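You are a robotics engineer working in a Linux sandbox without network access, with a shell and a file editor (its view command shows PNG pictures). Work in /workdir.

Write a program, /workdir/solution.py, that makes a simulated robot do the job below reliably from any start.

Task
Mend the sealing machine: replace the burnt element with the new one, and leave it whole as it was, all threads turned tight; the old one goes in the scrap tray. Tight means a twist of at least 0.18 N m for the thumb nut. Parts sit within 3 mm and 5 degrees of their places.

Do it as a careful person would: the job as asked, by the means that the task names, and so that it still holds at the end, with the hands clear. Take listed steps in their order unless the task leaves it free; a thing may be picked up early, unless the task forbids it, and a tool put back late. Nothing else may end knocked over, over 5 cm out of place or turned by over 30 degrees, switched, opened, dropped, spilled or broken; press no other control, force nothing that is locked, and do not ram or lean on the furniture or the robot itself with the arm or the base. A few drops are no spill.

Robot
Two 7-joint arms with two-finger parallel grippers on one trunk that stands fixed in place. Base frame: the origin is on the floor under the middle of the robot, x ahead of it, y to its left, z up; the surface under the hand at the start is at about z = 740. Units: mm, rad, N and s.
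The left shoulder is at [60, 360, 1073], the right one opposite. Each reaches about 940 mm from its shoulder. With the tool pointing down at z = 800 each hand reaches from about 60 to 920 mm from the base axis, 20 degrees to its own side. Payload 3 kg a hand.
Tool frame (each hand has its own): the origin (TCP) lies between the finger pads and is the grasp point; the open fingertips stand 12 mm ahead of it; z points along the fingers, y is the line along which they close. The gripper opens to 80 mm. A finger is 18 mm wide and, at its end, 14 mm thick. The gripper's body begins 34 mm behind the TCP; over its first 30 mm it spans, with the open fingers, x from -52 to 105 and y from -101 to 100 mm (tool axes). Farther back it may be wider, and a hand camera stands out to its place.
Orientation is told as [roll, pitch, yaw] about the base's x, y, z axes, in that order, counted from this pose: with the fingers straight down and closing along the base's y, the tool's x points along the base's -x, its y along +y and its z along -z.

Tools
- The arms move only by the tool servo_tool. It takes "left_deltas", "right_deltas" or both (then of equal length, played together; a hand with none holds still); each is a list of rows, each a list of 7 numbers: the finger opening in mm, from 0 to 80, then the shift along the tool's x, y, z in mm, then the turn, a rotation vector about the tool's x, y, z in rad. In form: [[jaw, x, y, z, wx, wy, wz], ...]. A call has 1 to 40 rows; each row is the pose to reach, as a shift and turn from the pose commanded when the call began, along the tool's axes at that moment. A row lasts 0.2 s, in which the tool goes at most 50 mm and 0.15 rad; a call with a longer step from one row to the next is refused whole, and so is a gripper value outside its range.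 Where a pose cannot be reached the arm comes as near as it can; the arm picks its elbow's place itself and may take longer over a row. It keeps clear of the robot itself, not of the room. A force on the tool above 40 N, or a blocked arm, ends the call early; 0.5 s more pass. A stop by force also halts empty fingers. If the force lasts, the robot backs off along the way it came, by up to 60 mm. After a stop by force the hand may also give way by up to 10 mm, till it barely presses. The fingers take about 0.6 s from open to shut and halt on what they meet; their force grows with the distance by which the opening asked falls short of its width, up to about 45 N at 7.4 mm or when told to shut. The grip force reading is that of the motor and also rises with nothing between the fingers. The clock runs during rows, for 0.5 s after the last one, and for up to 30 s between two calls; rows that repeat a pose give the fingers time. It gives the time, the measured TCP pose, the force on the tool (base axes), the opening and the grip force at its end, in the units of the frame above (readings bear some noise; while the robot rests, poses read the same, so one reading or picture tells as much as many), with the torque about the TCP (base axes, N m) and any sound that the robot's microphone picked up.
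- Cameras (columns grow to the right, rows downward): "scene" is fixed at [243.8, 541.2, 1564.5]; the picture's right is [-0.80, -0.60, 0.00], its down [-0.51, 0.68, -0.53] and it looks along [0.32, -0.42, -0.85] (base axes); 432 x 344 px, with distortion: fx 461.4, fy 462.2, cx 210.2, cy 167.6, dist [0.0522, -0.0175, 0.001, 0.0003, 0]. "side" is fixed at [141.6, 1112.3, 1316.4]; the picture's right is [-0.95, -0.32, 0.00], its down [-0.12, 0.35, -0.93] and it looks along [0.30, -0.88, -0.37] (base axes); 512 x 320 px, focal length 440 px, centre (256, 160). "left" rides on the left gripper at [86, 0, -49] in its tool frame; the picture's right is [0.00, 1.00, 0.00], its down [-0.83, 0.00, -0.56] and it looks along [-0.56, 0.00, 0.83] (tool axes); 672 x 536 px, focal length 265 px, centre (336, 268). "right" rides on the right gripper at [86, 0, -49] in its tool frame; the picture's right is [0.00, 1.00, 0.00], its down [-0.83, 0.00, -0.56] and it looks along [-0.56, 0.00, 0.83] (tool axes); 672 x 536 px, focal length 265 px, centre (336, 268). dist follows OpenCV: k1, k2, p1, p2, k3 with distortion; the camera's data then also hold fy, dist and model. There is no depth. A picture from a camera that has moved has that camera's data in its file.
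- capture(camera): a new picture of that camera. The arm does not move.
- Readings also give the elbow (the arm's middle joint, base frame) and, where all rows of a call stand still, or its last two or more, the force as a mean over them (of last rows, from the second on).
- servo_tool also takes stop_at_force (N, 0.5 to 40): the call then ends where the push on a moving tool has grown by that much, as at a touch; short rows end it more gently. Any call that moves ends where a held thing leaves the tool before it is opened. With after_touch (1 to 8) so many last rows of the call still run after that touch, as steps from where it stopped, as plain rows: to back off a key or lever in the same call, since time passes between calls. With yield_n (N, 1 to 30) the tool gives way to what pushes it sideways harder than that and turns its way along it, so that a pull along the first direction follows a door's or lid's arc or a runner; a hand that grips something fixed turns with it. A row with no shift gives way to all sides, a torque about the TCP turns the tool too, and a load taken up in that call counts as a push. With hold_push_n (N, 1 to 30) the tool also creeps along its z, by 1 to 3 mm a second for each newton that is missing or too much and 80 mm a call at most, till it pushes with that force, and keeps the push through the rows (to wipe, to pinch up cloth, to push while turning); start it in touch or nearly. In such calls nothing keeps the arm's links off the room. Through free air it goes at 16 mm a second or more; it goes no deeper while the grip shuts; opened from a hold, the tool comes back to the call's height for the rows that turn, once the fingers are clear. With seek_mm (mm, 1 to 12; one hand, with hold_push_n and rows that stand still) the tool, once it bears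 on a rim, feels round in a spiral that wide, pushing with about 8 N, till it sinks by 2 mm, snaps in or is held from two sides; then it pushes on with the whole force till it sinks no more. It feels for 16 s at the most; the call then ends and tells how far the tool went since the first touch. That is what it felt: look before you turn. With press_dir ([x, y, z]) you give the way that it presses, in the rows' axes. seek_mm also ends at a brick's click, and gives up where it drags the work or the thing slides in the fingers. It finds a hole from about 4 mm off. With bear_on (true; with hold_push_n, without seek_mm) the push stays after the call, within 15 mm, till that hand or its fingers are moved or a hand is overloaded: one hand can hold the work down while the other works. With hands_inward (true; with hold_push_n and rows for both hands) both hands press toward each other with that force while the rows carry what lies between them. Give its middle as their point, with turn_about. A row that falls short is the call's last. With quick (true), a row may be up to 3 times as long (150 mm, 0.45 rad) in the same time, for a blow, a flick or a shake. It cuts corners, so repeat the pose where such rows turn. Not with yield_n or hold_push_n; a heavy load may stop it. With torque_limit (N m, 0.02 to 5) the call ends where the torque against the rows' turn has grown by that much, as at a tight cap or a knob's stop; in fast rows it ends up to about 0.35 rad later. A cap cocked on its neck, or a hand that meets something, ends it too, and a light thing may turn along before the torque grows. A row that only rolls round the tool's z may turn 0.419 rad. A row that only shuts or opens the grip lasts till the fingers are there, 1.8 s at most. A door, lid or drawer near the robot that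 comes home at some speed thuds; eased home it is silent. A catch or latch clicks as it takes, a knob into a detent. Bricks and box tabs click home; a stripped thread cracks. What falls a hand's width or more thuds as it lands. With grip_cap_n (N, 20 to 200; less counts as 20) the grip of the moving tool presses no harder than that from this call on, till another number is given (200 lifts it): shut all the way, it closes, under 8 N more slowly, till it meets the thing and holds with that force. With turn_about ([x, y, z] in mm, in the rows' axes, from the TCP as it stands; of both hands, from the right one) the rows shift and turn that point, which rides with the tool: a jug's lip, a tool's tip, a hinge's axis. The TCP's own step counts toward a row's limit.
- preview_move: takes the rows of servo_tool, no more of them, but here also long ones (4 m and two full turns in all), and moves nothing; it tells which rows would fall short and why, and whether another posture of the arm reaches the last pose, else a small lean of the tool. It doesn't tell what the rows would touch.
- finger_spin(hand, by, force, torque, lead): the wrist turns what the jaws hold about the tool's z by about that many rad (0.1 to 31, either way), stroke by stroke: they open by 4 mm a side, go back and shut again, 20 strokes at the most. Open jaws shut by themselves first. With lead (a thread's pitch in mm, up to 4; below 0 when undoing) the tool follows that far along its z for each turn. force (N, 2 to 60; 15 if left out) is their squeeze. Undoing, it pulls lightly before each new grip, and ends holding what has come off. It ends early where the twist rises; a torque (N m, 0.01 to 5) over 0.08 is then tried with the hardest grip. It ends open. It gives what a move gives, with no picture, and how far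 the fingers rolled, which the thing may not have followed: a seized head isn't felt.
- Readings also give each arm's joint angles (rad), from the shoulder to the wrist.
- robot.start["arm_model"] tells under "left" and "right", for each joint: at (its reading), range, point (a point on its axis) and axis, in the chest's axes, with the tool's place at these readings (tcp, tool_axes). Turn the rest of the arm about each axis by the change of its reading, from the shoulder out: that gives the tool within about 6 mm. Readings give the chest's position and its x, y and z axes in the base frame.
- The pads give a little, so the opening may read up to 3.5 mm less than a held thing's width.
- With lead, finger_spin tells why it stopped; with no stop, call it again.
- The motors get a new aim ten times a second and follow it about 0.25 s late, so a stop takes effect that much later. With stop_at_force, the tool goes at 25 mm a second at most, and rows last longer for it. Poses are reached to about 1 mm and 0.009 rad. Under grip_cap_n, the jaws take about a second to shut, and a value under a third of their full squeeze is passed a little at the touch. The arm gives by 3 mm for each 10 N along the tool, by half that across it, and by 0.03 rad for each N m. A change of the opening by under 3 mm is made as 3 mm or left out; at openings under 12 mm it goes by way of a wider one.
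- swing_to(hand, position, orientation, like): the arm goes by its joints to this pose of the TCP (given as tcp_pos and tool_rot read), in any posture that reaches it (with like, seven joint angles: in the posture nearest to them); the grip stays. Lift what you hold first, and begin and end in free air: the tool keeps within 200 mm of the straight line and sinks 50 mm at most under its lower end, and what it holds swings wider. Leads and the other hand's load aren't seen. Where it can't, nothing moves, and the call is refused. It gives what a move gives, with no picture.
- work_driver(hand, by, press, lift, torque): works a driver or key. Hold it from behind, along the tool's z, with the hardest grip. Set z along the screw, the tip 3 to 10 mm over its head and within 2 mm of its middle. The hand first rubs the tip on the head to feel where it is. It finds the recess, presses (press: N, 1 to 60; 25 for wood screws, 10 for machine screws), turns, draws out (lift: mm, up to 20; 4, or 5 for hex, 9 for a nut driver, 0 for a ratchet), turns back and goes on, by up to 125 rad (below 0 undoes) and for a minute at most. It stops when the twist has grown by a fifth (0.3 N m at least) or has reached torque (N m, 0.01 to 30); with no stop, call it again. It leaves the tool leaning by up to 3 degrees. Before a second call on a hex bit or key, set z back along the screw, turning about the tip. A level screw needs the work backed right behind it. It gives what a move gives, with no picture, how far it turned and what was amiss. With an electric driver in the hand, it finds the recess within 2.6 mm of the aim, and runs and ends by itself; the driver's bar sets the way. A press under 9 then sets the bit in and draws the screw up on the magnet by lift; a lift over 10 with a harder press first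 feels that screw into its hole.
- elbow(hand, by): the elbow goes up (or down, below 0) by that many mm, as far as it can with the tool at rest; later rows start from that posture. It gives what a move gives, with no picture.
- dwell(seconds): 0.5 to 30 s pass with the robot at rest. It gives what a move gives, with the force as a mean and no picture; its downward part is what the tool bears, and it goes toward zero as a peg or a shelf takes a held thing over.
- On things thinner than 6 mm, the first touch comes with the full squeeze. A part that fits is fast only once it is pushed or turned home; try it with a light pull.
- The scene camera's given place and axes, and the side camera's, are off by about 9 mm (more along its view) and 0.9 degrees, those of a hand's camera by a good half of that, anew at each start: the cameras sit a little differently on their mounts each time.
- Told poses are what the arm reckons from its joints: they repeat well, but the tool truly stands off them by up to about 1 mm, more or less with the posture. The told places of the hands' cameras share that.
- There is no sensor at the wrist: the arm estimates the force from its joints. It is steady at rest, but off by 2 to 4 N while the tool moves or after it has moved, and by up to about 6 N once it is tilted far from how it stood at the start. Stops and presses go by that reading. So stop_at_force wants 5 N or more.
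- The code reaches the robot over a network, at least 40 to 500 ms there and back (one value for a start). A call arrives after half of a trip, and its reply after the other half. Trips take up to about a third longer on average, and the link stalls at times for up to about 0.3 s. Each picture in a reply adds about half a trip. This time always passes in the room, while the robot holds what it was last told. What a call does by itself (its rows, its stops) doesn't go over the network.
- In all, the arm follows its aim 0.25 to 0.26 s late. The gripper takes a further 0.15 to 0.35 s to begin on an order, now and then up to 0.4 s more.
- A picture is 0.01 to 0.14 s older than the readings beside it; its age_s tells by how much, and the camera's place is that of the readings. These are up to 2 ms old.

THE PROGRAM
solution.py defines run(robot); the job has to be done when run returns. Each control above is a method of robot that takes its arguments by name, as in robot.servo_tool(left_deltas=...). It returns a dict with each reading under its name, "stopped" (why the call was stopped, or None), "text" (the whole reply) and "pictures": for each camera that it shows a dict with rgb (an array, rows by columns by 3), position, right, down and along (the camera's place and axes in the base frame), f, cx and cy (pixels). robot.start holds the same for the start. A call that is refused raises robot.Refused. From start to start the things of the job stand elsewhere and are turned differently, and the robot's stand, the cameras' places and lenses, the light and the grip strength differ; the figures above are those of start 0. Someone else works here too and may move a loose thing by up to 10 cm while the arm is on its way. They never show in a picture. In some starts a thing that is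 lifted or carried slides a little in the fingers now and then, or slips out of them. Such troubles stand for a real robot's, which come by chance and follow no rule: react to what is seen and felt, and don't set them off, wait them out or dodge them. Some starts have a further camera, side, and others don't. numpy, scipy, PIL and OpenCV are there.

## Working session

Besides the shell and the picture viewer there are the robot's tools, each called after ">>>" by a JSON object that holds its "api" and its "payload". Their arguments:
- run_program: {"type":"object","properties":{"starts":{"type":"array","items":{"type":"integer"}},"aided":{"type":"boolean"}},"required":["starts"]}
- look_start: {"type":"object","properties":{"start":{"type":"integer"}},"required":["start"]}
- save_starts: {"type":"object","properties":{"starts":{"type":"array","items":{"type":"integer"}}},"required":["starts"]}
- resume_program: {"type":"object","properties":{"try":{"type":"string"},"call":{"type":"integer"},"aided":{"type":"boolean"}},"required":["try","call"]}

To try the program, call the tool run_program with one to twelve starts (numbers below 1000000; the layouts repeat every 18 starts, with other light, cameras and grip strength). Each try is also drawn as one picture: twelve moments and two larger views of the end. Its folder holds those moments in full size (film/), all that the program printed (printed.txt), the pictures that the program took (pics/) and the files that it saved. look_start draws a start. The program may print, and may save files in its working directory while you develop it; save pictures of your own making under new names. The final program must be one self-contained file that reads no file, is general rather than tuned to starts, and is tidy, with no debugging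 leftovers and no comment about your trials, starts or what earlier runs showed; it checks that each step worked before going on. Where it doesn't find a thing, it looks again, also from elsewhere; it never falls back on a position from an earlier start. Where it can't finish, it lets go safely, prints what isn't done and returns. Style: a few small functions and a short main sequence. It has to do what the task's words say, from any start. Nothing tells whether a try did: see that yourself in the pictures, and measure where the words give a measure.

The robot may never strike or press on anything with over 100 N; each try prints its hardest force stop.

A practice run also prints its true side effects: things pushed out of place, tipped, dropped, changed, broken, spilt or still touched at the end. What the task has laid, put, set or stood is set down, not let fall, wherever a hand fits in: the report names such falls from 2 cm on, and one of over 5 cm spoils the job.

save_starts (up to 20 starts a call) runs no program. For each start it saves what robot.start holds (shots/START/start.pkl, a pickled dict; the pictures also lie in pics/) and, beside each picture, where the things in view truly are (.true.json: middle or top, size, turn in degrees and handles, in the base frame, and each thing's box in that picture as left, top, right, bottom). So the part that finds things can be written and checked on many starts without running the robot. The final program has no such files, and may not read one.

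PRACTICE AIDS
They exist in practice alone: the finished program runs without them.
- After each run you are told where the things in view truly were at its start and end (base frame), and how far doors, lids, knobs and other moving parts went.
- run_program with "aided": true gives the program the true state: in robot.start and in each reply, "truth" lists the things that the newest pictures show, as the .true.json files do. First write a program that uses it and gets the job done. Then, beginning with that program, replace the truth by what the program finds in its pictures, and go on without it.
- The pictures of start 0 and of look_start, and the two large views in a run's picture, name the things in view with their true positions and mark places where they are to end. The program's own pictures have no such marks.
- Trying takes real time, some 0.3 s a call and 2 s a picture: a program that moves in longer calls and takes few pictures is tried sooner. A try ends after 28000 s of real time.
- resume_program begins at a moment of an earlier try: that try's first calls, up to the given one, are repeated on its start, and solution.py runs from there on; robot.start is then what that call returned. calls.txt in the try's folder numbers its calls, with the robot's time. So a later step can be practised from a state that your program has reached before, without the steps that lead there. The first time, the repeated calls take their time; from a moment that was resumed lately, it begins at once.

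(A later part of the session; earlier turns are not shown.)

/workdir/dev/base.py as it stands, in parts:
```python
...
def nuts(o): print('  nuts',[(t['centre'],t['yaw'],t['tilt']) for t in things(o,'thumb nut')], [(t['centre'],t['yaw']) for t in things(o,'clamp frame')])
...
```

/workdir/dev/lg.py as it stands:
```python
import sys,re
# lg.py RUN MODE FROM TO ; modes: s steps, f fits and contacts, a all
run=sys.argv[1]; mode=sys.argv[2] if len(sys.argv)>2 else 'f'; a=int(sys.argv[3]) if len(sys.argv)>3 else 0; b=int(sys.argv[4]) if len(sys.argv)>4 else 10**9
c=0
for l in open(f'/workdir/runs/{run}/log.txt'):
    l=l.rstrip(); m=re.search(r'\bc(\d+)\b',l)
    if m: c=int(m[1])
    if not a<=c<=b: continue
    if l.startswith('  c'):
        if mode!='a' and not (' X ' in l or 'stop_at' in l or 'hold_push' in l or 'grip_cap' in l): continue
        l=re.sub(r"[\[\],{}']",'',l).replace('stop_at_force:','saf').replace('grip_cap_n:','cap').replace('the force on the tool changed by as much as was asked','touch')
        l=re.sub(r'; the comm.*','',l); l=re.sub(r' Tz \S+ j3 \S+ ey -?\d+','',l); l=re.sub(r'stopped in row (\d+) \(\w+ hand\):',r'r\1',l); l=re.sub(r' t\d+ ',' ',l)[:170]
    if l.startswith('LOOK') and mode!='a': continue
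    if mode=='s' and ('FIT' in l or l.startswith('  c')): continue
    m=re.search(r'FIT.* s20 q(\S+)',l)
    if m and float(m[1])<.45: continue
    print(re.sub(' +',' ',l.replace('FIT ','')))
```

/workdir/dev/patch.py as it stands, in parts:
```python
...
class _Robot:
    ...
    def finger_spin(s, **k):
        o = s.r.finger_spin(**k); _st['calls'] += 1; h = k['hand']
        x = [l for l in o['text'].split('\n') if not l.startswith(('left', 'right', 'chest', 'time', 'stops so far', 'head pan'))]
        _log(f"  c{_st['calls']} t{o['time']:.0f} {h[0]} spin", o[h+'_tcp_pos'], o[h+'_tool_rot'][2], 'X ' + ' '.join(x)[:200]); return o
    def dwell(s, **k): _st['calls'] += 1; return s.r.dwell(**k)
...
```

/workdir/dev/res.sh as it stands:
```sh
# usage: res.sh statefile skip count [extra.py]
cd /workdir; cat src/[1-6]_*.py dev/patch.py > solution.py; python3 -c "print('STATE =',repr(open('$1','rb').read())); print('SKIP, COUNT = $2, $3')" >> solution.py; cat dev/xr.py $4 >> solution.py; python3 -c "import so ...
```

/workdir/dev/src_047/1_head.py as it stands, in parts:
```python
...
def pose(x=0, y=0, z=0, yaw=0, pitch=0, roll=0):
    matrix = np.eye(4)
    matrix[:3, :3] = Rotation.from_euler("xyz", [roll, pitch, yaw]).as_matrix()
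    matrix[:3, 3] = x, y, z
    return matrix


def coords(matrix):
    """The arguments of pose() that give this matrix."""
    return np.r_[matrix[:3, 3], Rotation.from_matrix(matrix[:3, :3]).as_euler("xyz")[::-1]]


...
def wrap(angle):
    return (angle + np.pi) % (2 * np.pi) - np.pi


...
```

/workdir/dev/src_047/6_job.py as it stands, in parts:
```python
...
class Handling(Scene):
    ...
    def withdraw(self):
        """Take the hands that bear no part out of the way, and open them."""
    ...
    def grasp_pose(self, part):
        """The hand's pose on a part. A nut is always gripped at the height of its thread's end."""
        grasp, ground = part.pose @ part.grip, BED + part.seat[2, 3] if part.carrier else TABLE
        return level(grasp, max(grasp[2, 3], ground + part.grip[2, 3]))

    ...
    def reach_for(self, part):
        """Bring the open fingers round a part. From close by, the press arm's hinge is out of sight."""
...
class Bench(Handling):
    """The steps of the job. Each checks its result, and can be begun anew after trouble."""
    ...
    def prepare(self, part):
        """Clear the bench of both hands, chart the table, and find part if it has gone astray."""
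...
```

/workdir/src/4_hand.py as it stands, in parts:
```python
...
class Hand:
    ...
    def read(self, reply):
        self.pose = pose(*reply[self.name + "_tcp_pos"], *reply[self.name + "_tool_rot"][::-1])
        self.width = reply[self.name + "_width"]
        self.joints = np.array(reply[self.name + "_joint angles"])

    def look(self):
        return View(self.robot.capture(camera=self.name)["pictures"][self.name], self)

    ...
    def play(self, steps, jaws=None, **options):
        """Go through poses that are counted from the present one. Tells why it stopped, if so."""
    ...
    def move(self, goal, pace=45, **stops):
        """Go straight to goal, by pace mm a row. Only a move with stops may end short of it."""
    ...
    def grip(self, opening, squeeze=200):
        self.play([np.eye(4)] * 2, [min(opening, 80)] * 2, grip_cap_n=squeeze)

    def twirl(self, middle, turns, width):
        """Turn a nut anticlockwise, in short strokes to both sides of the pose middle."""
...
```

>>> {"api": "run_program", "payload": {"starts": [118,119,120,121,122,123,124,125,126,127,128,129]}}

```text
start 118: the program ran to its end; ended at 1659 s after 622 calls; force stops 0; side effects: none; picture: runs/051_start118/film.png
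truly, at the start (base frame, mm): sealing machine middle [664.0, 33.0, 795.0], turned -102.0 degrees; new element middle [522.0, 291.0, 760.0], turned -25.0 degrees; tape cover middle [674.0, 51.0, 804.0], turned -102.0 degrees; clamp frame middle [674.0, 51.0, 805.0], turned -102.0 degrees; press arm middle [672.0, 38.0, 834.0], turned -102.0 degrees; thumb nut middle [698.0, 166.0, 809.0], turned -102.0 degrees; thumb nut middle [651.0, -64.0, 809.0], turned -102.0 degrees; burnt element middle [674.0, 51.0, 802.0], turned -102.0 degrees; scrap tray top [583.0, -291.0, 744.0], turned 107.0 degrees; spares rest middle [522.0, 291.0, 748.0], turned -115.0 degrees; scrap tray middle [583.0, -291.0, 752.0], turned -73.0 degrees; leaflet middle [874.0, 84.0, 873.0], turned -88.0 degrees
truly, at the end (base frame, mm): sealing machine middle [664.0, 33.0, 795.0], turned -101.0 degrees; new element middle [675.0, 51.0, 802.0], turned -101.0 degrees; tape cover middle [675.0, 51.0, 804.0], turned -102.0 degrees; clamp frame middle [675.0, 52.0, 805.0], turned -101.0 degrees; press arm middle [672.0, 38.0, 834.0], turned -101.0 degrees; thumb nut middle [697.0, 166.0, 809.0], turned 37.0 degrees; thumb nut middle [651.0, -63.0, 808.0], turned -96.0 degrees; burnt element middle [583.0, -292.0, 748.0], turned -163.0 degrees; scrap tray top [583.0, -291.0, 744.0], turned 107.0 degrees; spares rest middle [522.0, 291.0, 748.0], turned -115.0 degrees; scrap tray middle [583.0, -291.0, 752.0], turned -73.0 degrees
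Trying again: a part slipped out of the right hand.

start 119: the program ran to its end; ended at 1665 s after 571 calls; force stops 0; side effects: none; picture: runs/051_start119/film.png
truly, at the start (base frame, mm): sealing machine middle [478.0, 46.0, 795.0], turned -101.0 degrees; new element middle [500.0, 321.0, 760.0], turned 10.0 degrees; tape cover middle [488.0, 65.0, 804.0], turned -101.0 degrees; clamp frame middle [488.0, 65.0, 805.0], turned -101.0 degrees; press arm middle [485.0, 52.0, 834.0], turned -101.0 degrees; thumb nut middle [509.0, 180.0, 809.0], turned -101.0 degrees; thumb nut middle [466.0, -50.0, 809.0], turned -101.0 degrees; burnt element middle [488.0, 65.0, 802.0], turned -101.0 degrees; scrap tray top [515.0, -300.0, 744.0], turned 72.0 degrees; scrap tray middle [515.0, -300.0, 752.0], turned -108.0 degrees; spares rest middle [500.0, 321.0, 748.0], turned -80.0 degrees; leaflet middle [834.0, -22.0, 873.0], turned -90.0 degrees
truly, at the end (base frame, mm): sealing machine middle [479.0, 47.0, 795.0], turned -101.0 degrees; new element middle [489.0, 65.0, 802.0], turned -101.0 degrees; tape cover middle [489.0, 65.0, 804.0], turned -101.0 degrees; clamp frame middle [490.0, 66.0, 805.0], turned -101.0 degrees; press arm middle [486.0, 52.0, 834.0], turned -100.0 degrees; thumb nut middle [510.0, 180.0, 809.0], turned 51.0 degrees; thumb nut middle [467.0, -50.0, 808.0], turned -22.0 degrees; burnt element middle [515.0, -300.0, 748.0], turned 162.0 degrees; scrap tray top [515.0, -300.0, 744.0], turned 72.0 degrees; spares rest middle [500.0, 321.0, 748.0], turned -80.0 degrees; scrap tray middle [515.0, -300.0, 752.0], turned -108.0 degrees

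start 120: the program ran to its end; ended at 1526 s after 567 calls; force stops 0; side effects: none; picture: runs/051_start120/film.png
truly, at the start (base frame, mm): sealing machine middle [574.0, 4.0, 795.0], turned -113.0 degrees; new element middle [599.0, 348.0, 760.0], turned 14.0 degrees; tape cover middle [588.0, 20.0, 804.0], turned -113.0 degrees; clamp frame middle [588.0, 20.0, 805.0], turned -113.0 degrees; press arm middle [583.0, 8.0, 834.0], turned -113.0 degrees; thumb nut middle [633.0, 128.0, 809.0], turned -113.0 degrees; thumb nut middle [543.0, -88.0, 809.0], turned -113.0 degrees; burnt element middle [588.0, 20.0, 802.0], turned -113.0 degrees; scrap tray top [595.0, -250.0, 744.0], turned 89.0 degrees; scrap tray middle [595.0, -250.0, 752.0], turned -91.0 degrees; spares rest middle [599.0, 348.0, 748.0], turned -76.0 degrees
truly, at the end (base frame, mm): sealing machine middle [573.0, 4.0, 795.0], turned -113.0 degrees; new element middle [587.0, 20.0, 802.0], turned -113.0 degrees; tape cover middle [587.0, 20.0, 804.0], turned -113.0 degrees; clamp frame middle [588.0, 21.0, 805.0], turned -113.0 degrees; press arm middle [581.0, 8.0, 834.0], turned -113.0 degrees; thumb nut middle [632.0, 128.0, 809.0], turned 28.0 degrees; thumb nut middle [541.0, -87.0, 808.0], turned -53.0 degrees; burnt element middle [591.0, -251.0, 748.0], turned 179.0 degrees; scrap tray top [595.0, -250.0, 744.0], turned 89.0 degrees; spares rest middle [599.0, 348.0, 748.0], turned -76.0 degrees; scrap tray middle [595.0, -250.0, 752.0], turned -91.0 degrees

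start 121: the program ran to its end; ended at 1391 s after 558 calls; force stops 0; side effects: none; picture: runs/051_start121/film.png
truly, at the start (base frame, mm): sealing machine middle [542.0, 6.0, 795.0], turned -57.0 degrees; new element middle [555.0, 320.0, 760.0], turned 11.0 degrees; tape cover middle [537.0, 26.0, 804.0], turned -57.0 degrees; clamp frame middle [537.0, 26.0, 805.0], turned -57.0 degrees; press arm middle [544.0, 15.0, 834.0], turned -57.0 degrees; thumb nut middle [473.0, 124.0, 809.0], turned -57.0 degrees; thumb nut middle [600.0, -72.0, 809.0], turned -57.0 degrees; burnt element middle [537.0, 26.0, 802.0], turned -57.0 degrees; scrap tray top [507.0, -225.0, 744.0], turned 90.0 degrees; spares rest middle [555.0, 320.0, 748.0], turned -79.0 degrees; scrap tray middle [507.0, -225.0, 752.0], turned -90.0 degrees; leaflet middle [815.0, 125.0, 873.0], turned -99.0 degrees
truly, at the end (base frame, mm): sealing machine middle [542.0, 6.0, 795.0], turned -57.0 degrees; new element middle [537.0, 26.0, 802.0], turned -57.0 degrees; tape cover middle [537.0, 26.0, 804.0], turned -57.0 degrees; clamp frame middle [536.0, 27.0, 805.0], turned -57.0 degrees; press arm middle [544.0, 15.0, 834.0], turned -57.0 degrees; thumb nut middle [472.0, 124.0, 809.0], turned 91.0 degrees; thumb nut middle [600.0, -72.0, 808.0], turned -4.0 degrees; burnt element middle [510.0, -225.0, 748.0], turned 1.0 degrees; scrap tray top [507.0, -225.0, 744.0], turned 90.0 degrees; scrap tray middle [507.0, -225.0, 752.0], turned -90.0 degrees; spares rest middle [555.0, 320.0, 748.0], turned -79.0 degrees

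start 122: the program ran to its end; ended at 1463 s after 567 calls; force stops 0; side effects: none; picture: runs/051_start122/film.png
truly, at the start (base frame, mm): sealing machine middle [568.0, 13.0, 795.0], turned -87.0 degrees; new element middle [552.0, 357.0, 760.0], turned 15.0 degrees; tape cover middle [573.0, 33.0, 804.0], turned -87.0 degrees; clamp frame middle [573.0, 33.0, 805.0], turned -87.0 degrees; press arm middle [573.0, 20.0, 834.0], turned -87.0 degrees; thumb nut middle [566.0, 150.0, 809.0], turned -87.0 degrees; thumb nut middle [579.0, -83.0, 809.0], turned -87.0 degrees; burnt element middle [573.0, 33.0, 802.0], turned -87.0 degrees; scrap tray top [506.0, -242.0, 744.0], turned 91.0 degrees; spares rest middle [552.0, 357.0, 748.0], turned -75.0 degrees; scrap tray middle [506.0, -242.0, 752.0], turned -89.0 degrees; leaflet middle [810.0, 47.0, 873.0], turned -102.0 degrees
truly, at the end (base frame, mm): sealing machine middle [568.0, 14.0, 795.0], turned -87.0 degrees; new element middle [573.0, 34.0, 802.0], turned -87.0 degrees; tape cover middle [573.0, 34.0, 804.0], turned -87.0 degrees; clamp frame middle [574.0, 34.0, 805.0], turned -87.0 degrees; press arm middle [574.0, 21.0, 834.0], turned -87.0 degrees; thumb nut middle [567.0, 151.0, 809.0], turned 57.0 degrees; thumb nut middle [579.0, -83.0, 808.0], turned -21.0 degrees; burnt element middle [497.0, -243.0, 748.0], turned -179.0 degrees; scrap tray top [506.0, -242.0, 744.0], turned 91.0 degrees; scrap tray middle [506.0, -242.0, 752.0], turned -89.0 degrees; spares rest middle [552.0, 357.0, 748.0], turned -75.0 degrees

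start 123: the program ran to its end; ended at 1585 s after 635 calls; force stops 0; side effects: none; picture: runs/051_start123/film.png
truly, at the start (base frame, mm): sealing machine middle [635.0, 7.0, 795.0], turned -142.0 degrees; new element middle [608.0, 375.0, 760.0], turned 16.0 degrees; tape cover middle [655.0, 14.0, 804.0], turned -142.0 degrees; clamp frame middle [655.0, 14.0, 805.0], turned -142.0 degrees; press arm middle [645.0, 6.0, 834.0], turned -142.0 degrees; thumb nut middle [747.0, 87.0, 809.0], turned -142.0 degrees; thumb nut middle [563.0, -58.0, 809.0], turned -142.0 degrees; burnt element middle [655.0, 14.0, 802.0], turned -142.0 degrees; scrap tray top [638.0, -247.0, 744.0], turned 70.0 degrees; spares rest middle [608.0, 375.0, 748.0], turned -74.0 degrees; scrap tray middle [638.0, -247.0, 752.0], turned -110.0 degrees
truly, at the end (base frame, mm): sealing machine middle [636.0, 5.0, 795.0], turned -142.0 degrees; new element middle [656.0, 12.0, 802.0], turned -142.0 degrees; tape cover middle [655.0, 12.0, 804.0], turned -142.0 degrees; clamp frame middle [655.0, 12.0, 805.0], turned -142.0 degrees; press arm middle [645.0, 6.0, 834.0], turned -142.0 degrees; thumb nut middle [748.0, 85.0, 809.0], turned 2.0 degrees; thumb nut middle [563.0, -59.0, 808.0], turned -139.0 degrees; burnt element middle [638.0, -248.0, 748.0], turned 160.0 degrees; scrap tray top [638.0, -247.0, 744.0], turned 70.0 degrees; spares rest middle [608.0, 375.0, 748.0], turned -74.0 degrees
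Trying again: the tape cover does not sit right.

start 124: the program ran to its end; ended at 1795 s after 708 calls; force stops 0; side effects: none; picture: runs/051_start124/film.png
truly, at the start (base frame, mm): sealing machine middle [626.0, 4.0, 795.0], turned -138.0 degrees; new element middle [648.0, 341.0, 760.0], turned -18.0 degrees; tape cover middle [645.0, 12.0, 804.0], turned -138.0 degrees; clamp frame middle [645.0, 12.0, 805.0], turned -138.0 degrees; press arm middle [635.0, 4.0, 834.0], turned -138.0 degrees; thumb nut middle [732.0, 90.0, 809.0], turned -138.0 degrees; thumb nut middle [558.0, -65.0, 809.0], turned -138.0 degrees; burnt element middle [645.0, 12.0, 802.0], turned -138.0 degrees; scrap tray top [620.0, -250.0, 744.0], turned 103.0 degrees; scrap tray middle [620.0, -250.0, 752.0], turned -77.0 degrees; spares rest middle [648.0, 341.0, 748.0], turned -108.0 degrees
truly, at the end (base frame, mm): sealing machine middle [625.0, 5.0, 795.0], turned -139.0 degrees; new element middle [644.0, 13.0, 802.0], turned -138.0 degrees; tape cover middle [645.0, 13.0, 804.0], turned -139.0 degrees; clamp frame middle [644.0, 13.0, 805.0], turned -139.0 degrees; press arm middle [634.0, 5.0, 834.0], turned -139.0 degrees; thumb nut middle [731.0, 91.0, 809.0], turned -49.0 degrees; thumb nut middle [556.0, -64.0, 808.0], turned -58.0 degrees; burnt element middle [618.0, -251.0, 748.0], turned -167.0 degrees; scrap tray top [620.0, -250.0, 744.0], turned 103.0 degrees; scrap tray middle [620.0, -250.0, 752.0], turned -77.0 degrees; spares rest middle [648.0, 341.0, 748.0], turned -108.0 degrees
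Trying again: a part slipped out of the left hand.
Trying again: the clamp frame has swung in the fingers.
Trying again: a part slipped out of the right hand.

start 125: the program ran to its end; ended at 1402 s after 557 calls; force stops 0; side effects: none; picture: runs/051_start125/film.png
truly, at the start (base frame, mm): sealing machine middle [469.0, -8.0, 795.0], turned -101.0 degrees; new element middle [479.0, 366.0, 760.0], turned -13.0 degrees; tape cover middle [479.0, 10.0, 804.0], turned -101.0 degrees; clamp frame middle [479.0, 10.0, 805.0], turned -101.0 degrees; press arm middle [477.0, -2.0, 834.0], turned -101.0 degrees; thumb nut middle [456.0, -104.0, 809.0], turned -101.0 degrees; scrap tray top [548.0, -251.0, 744.0], turned 90.0 degrees; scrap tray middle [548.0, -251.0, 752.0], turned -90.0 degrees; leaflet middle [810.0, 45.0, 873.0], turned -74.0 degrees; spares rest middle [479.0, 366.0, 748.0], turned -103.0 degrees
truly, at the end (base frame, mm): sealing machine middle [469.0, -8.0, 795.0], turned -102.0 degrees; new element middle [480.0, 10.0, 802.0], turned -102.0 degrees; tape cover middle [480.0, 10.0, 804.0], turned -102.0 degrees; clamp frame middle [480.0, 10.0, 805.0], turned -102.0 degrees; press arm middle [476.0, -3.0, 834.0], turned -101.0 degrees; thumb nut middle [503.0, 125.0, 809.0], turned 48.0 degrees; thumb nut middle [456.0, -104.0, 808.0], turned -50.0 degrees; burnt element middle [563.0, -252.0, 748.0], turned 180.0 degrees; scrap tray top [548.0, -251.0, 744.0], turned 90.0 degrees; spares rest middle [479.0, 366.0, 748.0], turned -103.0 degrees; scrap tray middle [548.0, -251.0, 752.0], turned -90.0 degrees

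start 126: the program ran to its end; ended at 1429 s after 584 calls; force stops 0; side effects: none; picture: runs/051_start126/film.png
truly, at the start (base frame, mm): sealing machine middle [559.0, 18.0, 795.0], turned -116.0 degrees; new element middle [471.0, 330.0, 760.0], turned -15.0 degrees; tape cover middle [574.0, 33.0, 804.0], turned -116.0 degrees; clamp frame middle [574.0, 33.0, 805.0], turned -116.0 degrees; press arm middle [568.0, 22.0, 834.0], turned -116.0 degrees; thumb nut middle [626.0, 138.0, 809.0], turned -116.0 degrees; thumb nut middle [522.0, -71.0, 809.0], turned -116.0 degrees; burnt element middle [574.0, 33.0, 802.0], turned -116.0 degrees; scrap tray top [545.0, -248.0, 744.0], turned 90.0 degrees; scrap tray middle [545.0, -248.0, 752.0], turned -90.0 degrees; leaflet middle [834.0, 22.0, 873.0], turned -89.0 degrees; spares rest middle [471.0, 330.0, 748.0], turned -105.0 degrees
truly, at the end (base frame, mm): sealing machine middle [559.0, 18.0, 795.0], turned -116.0 degrees; new element middle [573.0, 33.0, 802.0], turned -116.0 degrees; tape cover middle [574.0, 33.0, 804.0], turned -116.0 degrees; clamp frame middle [574.0, 34.0, 805.0], turned -116.0 degrees; press arm middle [567.0, 22.0, 834.0], turned -116.0 degrees; thumb nut middle [625.0, 138.0, 809.0], turned -40.0 degrees; thumb nut middle [521.0, -71.0, 808.0], turned -121.0 degrees; burnt element middle [544.0, -250.0, 748.0], turned -180.0 degrees; scrap tray top [545.0, -248.0, 744.0], turned 90.0 degrees; spares rest middle [471.0, 330.0, 748.0], turned -105.0 degrees; scrap tray middle [545.0, -248.0, 752.0], turned -90.0 degrees

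start 127: the program ran to its end; ended at 1516 s after 605 calls; force stops 0; side effects: none; picture: runs/051_start127/film.png
truly, at the start (base frame, mm): sealing machine middle [467.0, -80.0, 795.0], turned -66.0 degrees; new element middle [506.0, 235.0, 760.0], turned -3.0 degrees; tape cover middle [464.0, -59.0, 804.0], turned -66.0 degrees; clamp frame middle [464.0, -59.0, 805.0], turned -66.0 degrees; press arm middle [469.0, -71.0, 834.0], turned -66.0 degrees; thumb nut middle [416.0, 48.0, 809.0], turned -66.0 degrees; thumb nut middle [512.0, -166.0, 809.0], turned -66.0 degrees; burnt element middle [464.0, -59.0, 802.0], turned -66.0 degrees; scrap tray top [544.0, -316.0, 744.0], turned 90.0 degrees; scrap tray middle [544.0, -316.0, 752.0], turned -90.0 degrees; spares rest middle [506.0, 235.0, 748.0], turned -93.0 degrees; leaflet middle [824.0, -21.0, 873.0], turned -103.0 degrees
truly, at the end (base frame, mm): sealing machine middle [467.0, -79.0, 795.0], turned -66.0 degrees; new element middle [465.0, -58.0, 802.0], turned 114.0 degrees; tape cover middle [466.0, -58.0, 804.0], turned -66.0 degrees; clamp frame middle [465.0, -57.0, 805.0], turned -66.0 degrees; press arm middle [470.0, -70.0, 834.0], turned -66.0 degrees; thumb nut middle [417.0, 49.0, 809.0], turned 63.0 degrees; thumb nut middle [512.0, -165.0, 808.0], turned -5.0 degrees; burnt element middle [556.0, -318.0, 748.0], turned 180.0 degrees; scrap tray top [544.0, -316.0, 744.0], turned 90.0 degrees; scrap tray middle [544.0, -316.0, 752.0], turned -90.0 degrees; spares rest middle [506.0, 235.0, 748.0], turned -93.0 degrees

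start 128: the program ran to its end; ended at 1470 s after 566 calls; force stops 0; side effects: none; picture: runs/051_start128/film.png
truly, at the start (base frame, mm): sealing machine middle [572.0, 37.0, 795.0], turned -122.0 degrees; new element middle [579.0, 363.0, 760.0], turned 27.0 degrees; tape cover middle [587.0, 51.0, 804.0], turned -122.0 degrees; clamp frame middle [587.0, 51.0, 805.0], turned -122.0 degrees; press arm middle [581.0, 40.0, 834.0], turned -122.0 degrees; thumb nut middle [649.0, 150.0, 809.0], turned -122.0 degrees; thumb nut middle [526.0, -48.0, 809.0], turned -122.0 degrees; burnt element middle [587.0, 51.0, 802.0], turned -122.0 degrees; scrap tray top [656.0, -251.0, 744.0], turned 87.0 degrees; spares rest middle [579.0, 363.0, 748.0], turned -63.0 degrees; scrap tray middle [656.0, -251.0, 752.0], turned -93.0 degrees
truly, at the end (base frame, mm): sealing machine middle [572.0, 37.0, 795.0], turned -122.0 degrees; new element middle [588.0, 50.0, 802.0], turned -122.0 degrees; tape cover middle [588.0, 50.0, 804.0], turned -122.0 degrees; clamp frame middle [589.0, 51.0, 805.0], turned -122.0 degrees; press arm middle [581.0, 39.0, 834.0], turned -122.0 degrees; thumb nut middle [650.0, 149.0, 809.0], turned 17.0 degrees; thumb nut middle [525.0, -48.0, 808.0], turned -124.0 degrees; burnt element middle [658.0, -251.0, 748.0], turned 177.0 degrees; scrap tray top [656.0, -251.0, 744.0], turned 87.0 degrees; spares rest middle [579.0, 363.0, 748.0], turned -63.0 degrees

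start 129: the program ran to its end; ended at 1416 s after 542 calls; force stops 0; side effects: none; picture: runs/051_start129/film.png
truly, at the start (base frame, mm): sealing machine middle [601.0, 2.0, 795.0], turned -99.0 degrees; new element middle [547.0, 340.0, 760.0], turned 4.0 degrees; tape cover middle [610.0, 21.0, 804.0], turned -99.0 degrees; clamp frame middle [610.0, 21.0, 805.0], turned -99.0 degrees; press arm middle [608.0, 8.0, 834.0], turned -99.0 degrees; thumb nut middle [628.0, 137.0, 809.0], turned -99.0 degrees; thumb nut middle [592.0, -94.0, 809.0], turned -99.0 degrees; burnt element middle [610.0, 21.0, 802.0], turned -99.0 degrees; scrap tray top [542.0, -248.0, 744.0], turned 88.0 degrees; scrap tray middle [542.0, -248.0, 752.0], turned -92.0 degrees; spares rest middle [547.0, 340.0, 748.0], turned -86.0 degrees; leaflet middle [823.0, 44.0, 873.0], turned -84.0 degrees
truly, at the end (base frame, mm): sealing machine middle [601.0, 3.0, 795.0], turned -99.0 degrees; new element middle [610.0, 21.0, 802.0], turned -99.0 degrees; tape cover middle [611.0, 21.0, 804.0], turned -99.0 degrees; clamp frame middle [611.0, 22.0, 805.0], turned -99.0 degrees; press arm middle [608.0, 9.0, 834.0], turned -99.0 degrees; thumb nut middle [629.0, 137.0, 809.0], turned 40.0 degrees; thumb nut middle [591.0, -94.0, 808.0], turned -106.0 degrees; burnt element middle [530.0, -248.0, 748.0], turned -2.0 degrees; scrap tray top [542.0, -248.0, 744.0], turned 88.0 degrees; spares rest middle [547.0, 340.0, 748.0], turned -86.0 degrees; scrap tray middle [542.0, -248.0, 752.0], turned -92.0 degrees
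```

```bash
cd /workdir; grep -h " spin " runs/051_start12[0-5]/log.txt | cut -c1-260; python3 dev/lg.py 051_start121 s | tail -12; ls dev
```

```text
  c491 t1338 r spin [541.2, -86.5, 823.9] 0.873 X fingers rolled: 0.698 strokes: 1
  c499 t1368 r spin [541.0, -86.9, 823.6] 1.409 X fingers rolled: 0.017 strokes: 2 stopped: the twist at the wrist rose to the torque asked for
  c519 t1423 l spin [632.5, 127.5, 823.1] -1.881 X fingers rolled: 0.244 strokes: 2 stopped: the twist at the wrist rose to the torque asked for
  c477 t1211 r spin [600.9, -71.3, 823.5] 1.855 X fingers rolled: 0.698 strokes: 1
  c483 t1239 r spin [600.3, -71.1, 823.6] 2.278 X fingers rolled: 0.262 strokes: 2 stopped: the twist at the wrist rose to the torque asked for
  c504 t1291 l spin [473.8, 123.2, 823.6] -0.761 X fingers rolled: 0.017 strokes: 2 stopped: the twist at the wrist rose to the torque asked for
  c479 t1268 r spin [579.3, -83.1, 823.6] 1.323 X fingers rolled: 0.698 strokes: 1
  c485 t1295 r spin [578.9, -83.5, 823.9] 1.974 X fingers rolled: 0.035 strokes: 2 stopped: the twist at the wrist rose to the torque asked for
  c510 t1355 l spin [567.4, 150.5, 823.3] -1.36 X fingers rolled: 0.227 strokes: 2 stopped: the twist at the wrist rose to the torque asked for
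  c549 t1396 r spin [563.3, -58.7, 823.8] 0.368 X fingers rolled: 0.698 strokes: 1
  c555 t1424 r spin [563.0, -58.3, 823.4] 0.971 X fingers rolled: 0.017 strokes: 2 stopped: the twist at the wrist rose to the torque asked for
  c579 t1483 l spin [746.9, 84.6, 823.1] -2.36 X fingers rolled: 0.017 strokes: 2 stopped: the twist at the wrist rose to the torque asked for
  c627 t1613 r spin [556.3, -63.6, 823.7] 0.422 X fingers rolled: 0.698 strokes: 1
  c633 t1640 r spin [555.9, -62.9, 823.3] 1.117 X fingers rolled: 0.017 strokes: 2 stopped: the twist at the wrist rose to the torque asked for
  c656 t1697 l spin [730.7, 90.2, 823.2] -2.164 X fingers rolled: 0.017 strokes: 2 stopped: the twist at the wrist rose to the torque asked for
  c483 t1237 r spin [455.3, -104.1, 824.0] 1.066 X fingers rolled: 0.698 strokes: 1
  c490 t1265 r spin [455.5, -103.6, 823.9] 1.754 X fingers rolled: 0.017 strokes: 2 stopped: the twist at the wrist rose to the torque asked for
  c512 t1317 l spin [503.1, 124.1, 823.3] -1.528 X fingers rolled: 0.017 strokes: 2 stopped: the twist at the wrist rose to the torque asked for
 -> refit machine 117.0 0.0 5.0 | 3142 0 0
== tighten thumb nut c458 t1165 cpu107
 -> tighten machine 117.0 0.0 5.0 | 3142 0 0
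== tighten thumb nut c485 t1240 cpu109
 -> tighten machine -117.0 0.0 5.0 | 0 0 0
== refit press arm c506 t1292 cpu111
== take press arm c515 t1307 cpu112
 -> take right 4.9 -0.0 -25.4 | 0 0 0
== set_down press arm c530 t1338 cpu115
 -> set_down machine 0.0 0.0 13.0 | 3142 0 0
 -> refit machine 0.0 0.0 13.0 | 3142 0 0
END 1390.5 558 116.716181665
P1.pkl
P2.pkl
P3.pkl
R9.pkl
base.py
bias.py
br.py
br2.py
br3.py
build.sh
cal011.pkl
cand.pkl
cand.py
cand_set.py
cov.py
cov2.py
dr.py
e1.py
e2.py
e3.py
e4.py
e5.py
e6.py
e7.py
e8.py
eb.py
ed.py
ex2.sh
exp.sh
fin.py
fit1.py
fit2.py
fit3.py
fit4.py
g1.py
ih.py
ik.py
lg.py
lib.py
meas.py
mont.py
mv.py
patch.py
raw.py
res.sh
sl.py
solution_047.py
src_022
src_026
src_032
src_034
src_036
src_037
src_044
src_047
t1.py
t10.py
t11.py
t12.py
t2.py
t3.py
t4.py
t5.py
t6.py
t7.py
t8.py
t9.py
tb.py
util.py
x1.py
x2.py
xd.py
xf.py
xq.py
xr.py
```

```bash
cd /workdir; cat > dev/xt.py <<'E'

def _probe(self, part):
    for nut in self.nuts:
        self.withdraw(); self.prepare(nut); self.reach_for(nut); h = nut.hand
        def yaw():
            h.look(); return [(t['centre'], t['yaw']) for t in _st['truth'] if t['name'] == 'thumb nut' and 'centre' in t and norm(np.array(t['centre'][:2]) - h.pose[:2, 3]) < 20]
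        print(h.name, 'before', yaw())
        h.grip(0)
        r = h.robot.dwell(seconds=0.5); t0 = r[h.name + '_wrist_torque'][2]; y0 = coords(h.pose)[3]
        for k in range(8):
            h.play([pose(yaw=-0.012)] * 3)
            r = h.robot.dwell(seconds=0.5); h.read(r)
            print('  turn %.3f  Tz %.3f' % (wrap(coords(h.pose)[3] - y0), r[h.name + '_wrist_torque'][2] - t0), yaw())
        h.grip(34); h.move(h.pose @ pose(z=30), 10)
_probe.__name__ = 'refit'; Bench.refit = _probe
E
sh dev/res.sh runs/051_start121/s506.pkl 13 1 dev/xt.py
```

```text
(no output)
```

>>> {"api": "resume_program", "payload": {"try": "051_start121", "call": 506, "aided": true}}

```text
start 121: the program ran to its end; ended at 1401 s after 96 calls; force stops 0; side effects: none; picture: runs/052_start121/film.png
truly, at the start (base frame, mm): sealing machine middle [542.0, 6.0, 795.0], turned -57.0 degrees; new element middle [555.0, 320.0, 760.0], turned 11.0 degrees; tape cover middle [537.0, 26.0, 804.0], turned -57.0 degrees; clamp frame middle [537.0, 26.0, 805.0], turned -57.0 degrees; press arm middle [544.0, 15.0, 834.0], turned -57.0 degrees; thumb nut middle [473.0, 124.0, 809.0], turned -57.0 degrees; thumb nut middle [600.0, -72.0, 809.0], turned -57.0 degrees; burnt element middle [537.0, 26.0, 802.0], turned -57.0 degrees; scrap tray top [507.0, -225.0, 744.0], turned 90.0 degrees; spares rest middle [555.0, 320.0, 748.0], turned -79.0 degrees; scrap tray middle [507.0, -225.0, 752.0], turned -90.0 degrees; leaflet middle [815.0, 125.0, 873.0], turned -99.0 degrees
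truly, at the end (base frame, mm): sealing machine middle [542.0, 6.0, 795.0], turned -57.0 degrees; new element middle [537.0, 26.0, 802.0], turned -57.0 degrees; tape cover middle [537.0, 26.0, 804.0], turned -57.0 degrees; clamp frame middle [536.0, 27.0, 805.0], turned -57.0 degrees; press arm middle [664.0, -353.0, 763.0], turned -154.0 degrees; thumb nut middle [473.0, 124.0, 809.0], turned 90.0 degrees; thumb nut middle [600.0, -72.0, 808.0], turned -5.0 degrees; burnt element middle [510.0, -225.0, 748.0], turned 1.0 degrees; scrap tray top [507.0, -225.0, 744.0], turned 90.0 degrees; scrap tray middle [507.0, -225.0, 752.0], turned -90.0 degrees; spares rest middle [555.0, 320.0, 748.0], turned -79.0 degrees
right before [([600.0, -72.0, 808.0], -4.0)]
  turn -0.002  Tz 0.080 [([600.0, -72.0, 808.0], -5.0)]
  turn -0.016  Tz 0.190 [([600.0, -72.0, 808.0], -5.0)]
  turn -0.028  Tz 0.140 [([600.0, -72.0, 808.0], -5.0)]
  turn -0.040  Tz 0.030 [([600.0, -72.0, 808.0], -5.0)]
  turn -0.052  Tz 0.060 [([600.0, -72.0, 808.0], -5.0)]
  turn -0.066  Tz 0.030 [([600.0, -72.0, 808.0], -5.0)]
  turn -0.080  Tz -0.020 [([600.0, -72.0, 808.0], -5.0)]
  turn -0.089  Tz 0.060 [([600.0, -72.0, 808.0], -5.0)]
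left before [([472.0, 124.0, 809.0], 91.0)]
  turn -0.009  Tz 0.230 [([473.0, 124.0, 809.0], 91.0)]
  turn -0.022  Tz 0.210 [([473.0, 124.0, 809.0], 91.0)]
  turn -0.038  Tz 0.190 [([473.0, 124.0, 809.0], 90.0)]
  turn -0.047  Tz 0.140 [([473.0, 124.0, 809.0], 90.0)]
  turn -0.062  Tz 0.160 [([473.0, 124.0, 809.0], 90.0)]
  turn -0.071  Tz 0.150 [([473.0, 124.0, 809.0], 90.0)]
  turn -0.087  Tz 0.100 [([473.0, 124.0, 809.0], 90.0)]
  turn -0.096  Tz 0.040 [([473.0, 124.0, 809.0], 90.0)]
```

```bash
cd /workdir; cat > dev/xt.py <<'E'

def _probe(self, part):
    for nut in self.nuts:
        self.withdraw(); self.prepare(nut); self.reach_for(nut); h = nut.hand; mid = self.grasp_pose(nut)
        def yaw():
            h.look(); return [t['yaw'] for t in _st['truth'] if t['name'] == 'thumb nut' and 'centre' in t and norm(np.array(t['centre'][:2]) - h.pose[:2, 3]) < 20]
        print(h.name, 'before', yaw())
        for sign, lim in ((-1, .18), (-1, .25), (1, .1), (1, .14), (1, .18), (1, .22), (1, .26), (1, .3), (1, .4)):
            h.grip(34); h.move(mid @ pose(yaw=-sign * .1)); h.grip(0); h.play([np.eye(4)] * 2); y0 = coords(h.pose)[3]
            s = h.play([pose(yaw=sign * 0.015 * k) for k in range(1, 25)], torque_limit=lim)
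            print('  sign', sign, 'limit', lim, 'hand turned %.3f' % wrap(coords(h.pose)[3] - y0), str(s)[:60], yaw())
        h.grip(34); h.move(h.pose @ pose(z=30), 10)
_probe.__name__ = 'refit'; Bench.refit = _probe
E
sh dev/res.sh runs/051_start121/s506.pkl 13 1 dev/xt.py
```

```text
(no output)
```

>>> {"api": "resume_program", "payload": {"try": "051_start121", "call": 506, "aided": true}}

```text
start 121: the program ran to its end; ended at 1522 s after 150 calls; force stops 0; side effects: none; picture: runs/053_start121/film.png
truly, at the start (base frame, mm): sealing machine middle [542.0, 6.0, 795.0], turned -57.0 degrees; new element middle [555.0, 320.0, 760.0], turned 11.0 degrees; tape cover middle [537.0, 26.0, 804.0], turned -57.0 degrees; clamp frame middle [537.0, 26.0, 805.0], turned -57.0 degrees; press arm middle [544.0, 15.0, 834.0], turned -57.0 degrees; thumb nut middle [473.0, 124.0, 809.0], turned -57.0 degrees; thumb nut middle [600.0, -72.0, 809.0], turned -57.0 degrees; burnt element middle [537.0, 26.0, 802.0], turned -57.0 degrees; scrap tray top [507.0, -225.0, 744.0], turned 90.0 degrees; spares rest middle [555.0, 320.0, 748.0], turned -79.0 degrees; scrap tray middle [507.0, -225.0, 752.0], turned -90.0 degrees; leaflet middle [815.0, 125.0, 873.0], turned -99.0 degrees
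truly, at the end (base frame, mm): sealing machine middle [542.0, 6.0, 795.0], turned -57.0 degrees; new element middle [537.0, 26.0, 802.0], turned -57.0 degrees; tape cover middle [537.0, 26.0, 804.0], turned -57.0 degrees; clamp frame middle [536.0, 27.0, 805.0], turned -57.0 degrees; press arm middle [664.0, -353.0, 763.0], turned -154.0 degrees; thumb nut middle [473.0, 124.0, 809.0], turned 142.0 degrees; thumb nut middle [600.0, -72.0, 808.0], turned -3.0 degrees; burnt element middle [510.0, -225.0, 748.0], turned 1.0 degrees; scrap tray top [507.0, -225.0, 744.0], turned 90.0 degrees; scrap tray middle [507.0, -225.0, 752.0], turned -90.0 degrees; spares rest middle [555.0, 320.0, 748.0], turned -79.0 degrees
right before [-4.0]
  sign -1 limit 0.18 hand turned -0.005 stopped in row 2 (right hand): the torque grew by the amount [-5.0]
  sign -1 limit 0.25 hand turned -0.009 stopped in row 3 (right hand): the torque grew by the amount [-5.0]
  sign 1 limit 0.1 hand turned 0.007 stopped in row 2 (right hand): the torque grew by the amount [-5.0]
  sign 1 limit 0.14 hand turned 0.009 stopped in row 2 (right hand): the torque grew by the amount [-5.0]
  sign 1 limit 0.18 hand turned 0.011 stopped in row 2 (right hand): the torque grew by the amount [-5.0]
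  sign 1 limit 0.22 hand turned 0.222 stopped in row 16 (right hand): the torque grew by the amoun [-4.0]
  sign 1 limit 0.26 hand turned 0.237 stopped in row 17 (right hand): the torque grew by the amoun [-4.0]
  sign 1 limit 0.3 hand turned 0.273 stopped in row 20 (right hand): the torque grew by the amoun [-4.0]
  sign 1 limit 0.4 hand turned 0.312 stopped in row 23 (right hand): the torque grew by the amoun [-4.0]
left before [91.0]
  sign -1 limit 0.18 hand turned 0.001 stopped in row 2 (left hand): the torque grew by the amount  [90.0]
  sign -1 limit 0.25 hand turned -0.360 None [83.0]
  sign 1 limit 0.1 hand turned 0.013 stopped in row 3 (left hand): the torque grew by the amount  [83.0]
  sign 1 limit 0.14 hand turned 0.039 stopped in row 4 (left hand): the torque grew by the amount  [83.0]
  sign 1 limit 0.18 hand turned 0.172 stopped in row 13 (left hand): the torque grew by the amount [83.0]
  sign 1 limit 0.22 hand turned 0.349 None [90.0]
  sign 1 limit 0.26 hand turned 0.356 None [109.0]
  sign 1 limit 0.3 hand turned 0.345 None [122.0]
  sign 1 limit 0.4 hand turned 0.355 None [142.0]
```

```bash
cd /workdir; cat > dev/xt.py <<'E'

def _probe(self, part):
    for nut in self.nuts[::-1]:
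        self.withdraw(); self.prepare(nut); self.reach_for(nut); h = nut.hand; mid = self.grasp_pose(nut)
        def yaw():
            h.look(); return [(t['yaw'], t['centre'][2], t.get('tilt')) for t in _st['truth'] if t['name'] in ('thumb nut', 'clamp frame') and 'centre' in t]
        print(h.name, 'before', yaw())
        if h.name == 'left': print([t for t in _st['truth'] if t['name'] in ('thumb nut', 'clamp frame')])
        h.grip(34)
        for lim in (.05, .1, .14):
            h.move(mid @ pose(yaw=.1)); y0 = coords(h.pose)[3]
            s = h.play([pose(yaw=-0.015 * k) for k in range(1, 25)], torque_limit=lim)
            print('  free limit', lim, 'hand turned %.3f' % wrap(coords(h.pose)[3] - y0), str(s)[:60])
        for k in range(8 if h.name == 'left' else 2):
            h.twirl(mid, -0.17, nut.width); h.grip(34); print('  stroke', k, yaw())
        for tq in (.25, .35, .5):
            h.move(mid @ pose(yaw=.4))
            r = h.robot.finger_spin(hand=h.name, by=0.7, force=45, torque=tq, lead=1); h.read(r); h.jaw = h.width
            print('  spin', tq, r['stopped'], [l for l in r['text'].split('\n') if 'rolled' in l], yaw())
        h.grip(34); h.move(h.pose @ pose(z=30), 10)
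_probe.__name__ = 'refit'; Bench.refit = _probe
E
sh dev/res.sh runs/051_start121/s506.pkl 13 1 dev/xt.py
```

```text
(no output)
```

>>> {"api": "resume_program", "payload": {"try": "051_start121", "call": 506, "aided": true}}

```text
start 121: the program ran to its end; ended at 1567 s after 133 calls; force stops 0; side effects: none; picture: runs/054_start121/film.png
truly, at the start (base frame, mm): sealing machine middle [542.0, 6.0, 795.0], turned -57.0 degrees; new element middle [555.0, 320.0, 760.0], turned 11.0 degrees; tape cover middle [537.0, 26.0, 804.0], turned -57.0 degrees; clamp frame middle [537.0, 26.0, 805.0], turned -57.0 degrees; press arm middle [544.0, 15.0, 834.0], turned -57.0 degrees; thumb nut middle [473.0, 124.0, 809.0], turned -57.0 degrees; thumb nut middle [600.0, -72.0, 809.0], turned -57.0 degrees; burnt element middle [537.0, 26.0, 802.0], turned -57.0 degrees; scrap tray top [507.0, -225.0, 744.0], turned 90.0 degrees; spares rest middle [555.0, 320.0, 748.0], turned -79.0 degrees; scrap tray middle [507.0, -225.0, 752.0], turned -90.0 degrees; leaflet middle [815.0, 125.0, 873.0], turned -99.0 degrees
truly, at the end (base frame, mm): sealing machine middle [542.0, 6.0, 795.0], turned -57.0 degrees; new element middle [537.0, 26.0, 802.0], turned -57.0 degrees; tape cover middle [537.0, 26.0, 804.0], turned -57.0 degrees; clamp frame middle [536.0, 27.0, 805.0], turned -57.0 degrees; press arm middle [664.0, -353.0, 763.0], turned -154.0 degrees; thumb nut middle [472.0, 124.0, 809.0], turned 61.0 degrees; thumb nut middle [600.0, -72.0, 808.0], turned -5.0 degrees; burnt element middle [510.0, -225.0, 748.0], turned 1.0 degrees; scrap tray top [507.0, -225.0, 744.0], turned 90.0 degrees; scrap tray middle [507.0, -225.0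, 752.0], turned -90.0 degrees; spares rest middle [555.0, 320.0, 748.0], turned -79.0 degrees
left before [(-57.0, 805.0, 0), (91.0, 809.0, 0), (-4.0, 808.0, 0)]
[{'name': 'clamp frame', 'centre': [536.0, 27.0, 805.0], 'size': [266.0, 48.0, 10.0], 'yaw': -57.0, 'tilt': 0, 'foot_top_z': [799.0, 810.0]}, {'name': 'thumb nut', 'centre': [472.0, 124.0, 809.0], 'size': [26.0, 26.0, 12.0], 'yaw': 91.0, 'tilt': 0, 'foot_top_z': [803.0, 815.0]}, {'name': 'thumb nut', 'centre': [600.0, -72.0, 808.0], 'size': [26.0, 26.0, 12.0], 'yaw': -4.0, 'tilt': 0, 'foot_top_z': [802.0, 815.0]}]
  free limit 0.05 hand turned -0.360 None
  free limit 0.1 hand turned -0.357 None
  free limit 0.14 hand turned -0.354 None
  stroke 0 [(-57.0, 805.0, 0), (61.0, 809.0, 0), (-4.0, 808.0, 0)]
  stroke 1 [(-57.0, 805.0, 0), (61.0, 809.0, 0), (-5.0, 808.0, 0)]
  stroke 2 [(-57.0, 805.0, 0), (61.0, 809.0, 0), (-4.0, 808.0, 0)]
  stroke 3 [(-57.0, 805.0, 0), (61.0, 809.0, 0), (-5.0, 808.0, 0)]
  stroke 4 [(-57.0, 805.0, 0), (61.0, 809.0, 0), (-5.0, 808.0, 0)]
  stroke 5 [(-57.0, 805.0, 0), (61.0, 809.0, 0), (-4.0, 808.0, 0)]
  stroke 6 [(-57.0, 805.0, 0), (61.0, 809.0, 0), (-4.0, 808.0, 0)]
  stroke 7 [(-57.0, 805.0, 0), (61.0, 809.0, 0), (-4.0, 808.0, 0)]
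  spin 0.25 the twist at the wrist rose to the torque asked for ['fingers rolled: 0.157'] [(-57.0, 805.0, 0), (61.0, 809.0, 0), (-4.0, 808.0, 0)]
  spin 0.35 None ['fingers rolled: 0.698'] [(-57.0, 805.0, 0), (61.0, 809.0, 0), (-4.0, 808.0, 0)]
  spin 0.5 None ['fingers rolled: 0.698'] [(-57.0, 805.0, 0), (61.0, 809.0, 0), (-4.0, 808.0, 0)]
right before [(-57.0, 805.0, 0), (61.0, 809.0, 0), (-4.0, 808.0, 0)]
  free limit 0.05 hand turned -0.356 None
  free limit 0.1 hand turned -0.361 None
  free limit 0.14 hand turned -0.360 None
  stroke 0 [(-57.0, 805.0, 0), (61.0, 809.0, 0), (-4.0, 808.0, 0)]
  stroke 1 [(-57.0, 805.0, 0), (61.0, 809.0, 0), (-5.0, 809.0, 0)]
  spin 0.25 the twist at the wrist rose to the torque asked for ['fingers rolled: 0.244'] [(-57.0, 805.0, 0), (61.0, 809.0, 0), (-5.0, 808.0, 0)]
  spin 0.35 the twist at the wrist rose to the torque asked for ['fingers rolled: 0.297'] [(-57.0, 805.0, 0), (61.0, 809.0, 0), (-5.0, 808.0, 0)]
  spin 0.5 None ['fingers rolled: 0.698'] [(-57.0, 805.0, 0), (61.0, 809.0, 0), (-5.0, 808.0, 0)]
```

```bash
cd /workdir; cat > dev/xt.py <<'E'

def _probe(self, nut):
    self.withdraw(); self.prepare(nut); self.reach_for(nut); h = nut.hand; mid = self.grasp_pose(nut)
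    def yaw():
        h.look(); return [(t['yaw'], t['centre'][2], t['foot_top_z']) for t in _st['truth'] if t['name'] == 'thumb nut' and 'centre' in t and norm(np.array(t['centre'][:2]) - h.pose[:2, 3]) < 20]
    print(h.name, 'before', yaw())
    for k in range(24 if h.name == 'right' else 18):
        h.grip(33); h.move(mid @ pose(yaw=.15)); h.grip(0); y0 = coords(h.pose)[3]; got = []
        lim = [.05, .1, .15, .2, .25, .3]
        while lim and wrap(y0 - coords(h.pose)[3]) < .25:
            left = .3 - wrap(y0 - coords(h.pose)[3])
            s = h.play([pose(yaw=-a) for a in np.arange(.02, left, .02)], torque_limit=lim[0])
            got.append('%.2f:%.2f%s' % (lim.pop(0), wrap(y0 - coords(h.pose)[3]), '!' if s else ''))
            if not s: break
            h.grip(33); h.grip(0)
        print('  ', k, got, yaw())
    h.grip(34); h.move(h.pose @ pose(z=30), 10)
_probe.__name__ = 'tighten'; Bench.tighten = _probe
E
sh dev/res.sh runs/051_start121/s458.pkl 11 2 dev/xt.py
```

```text
(no output)
```

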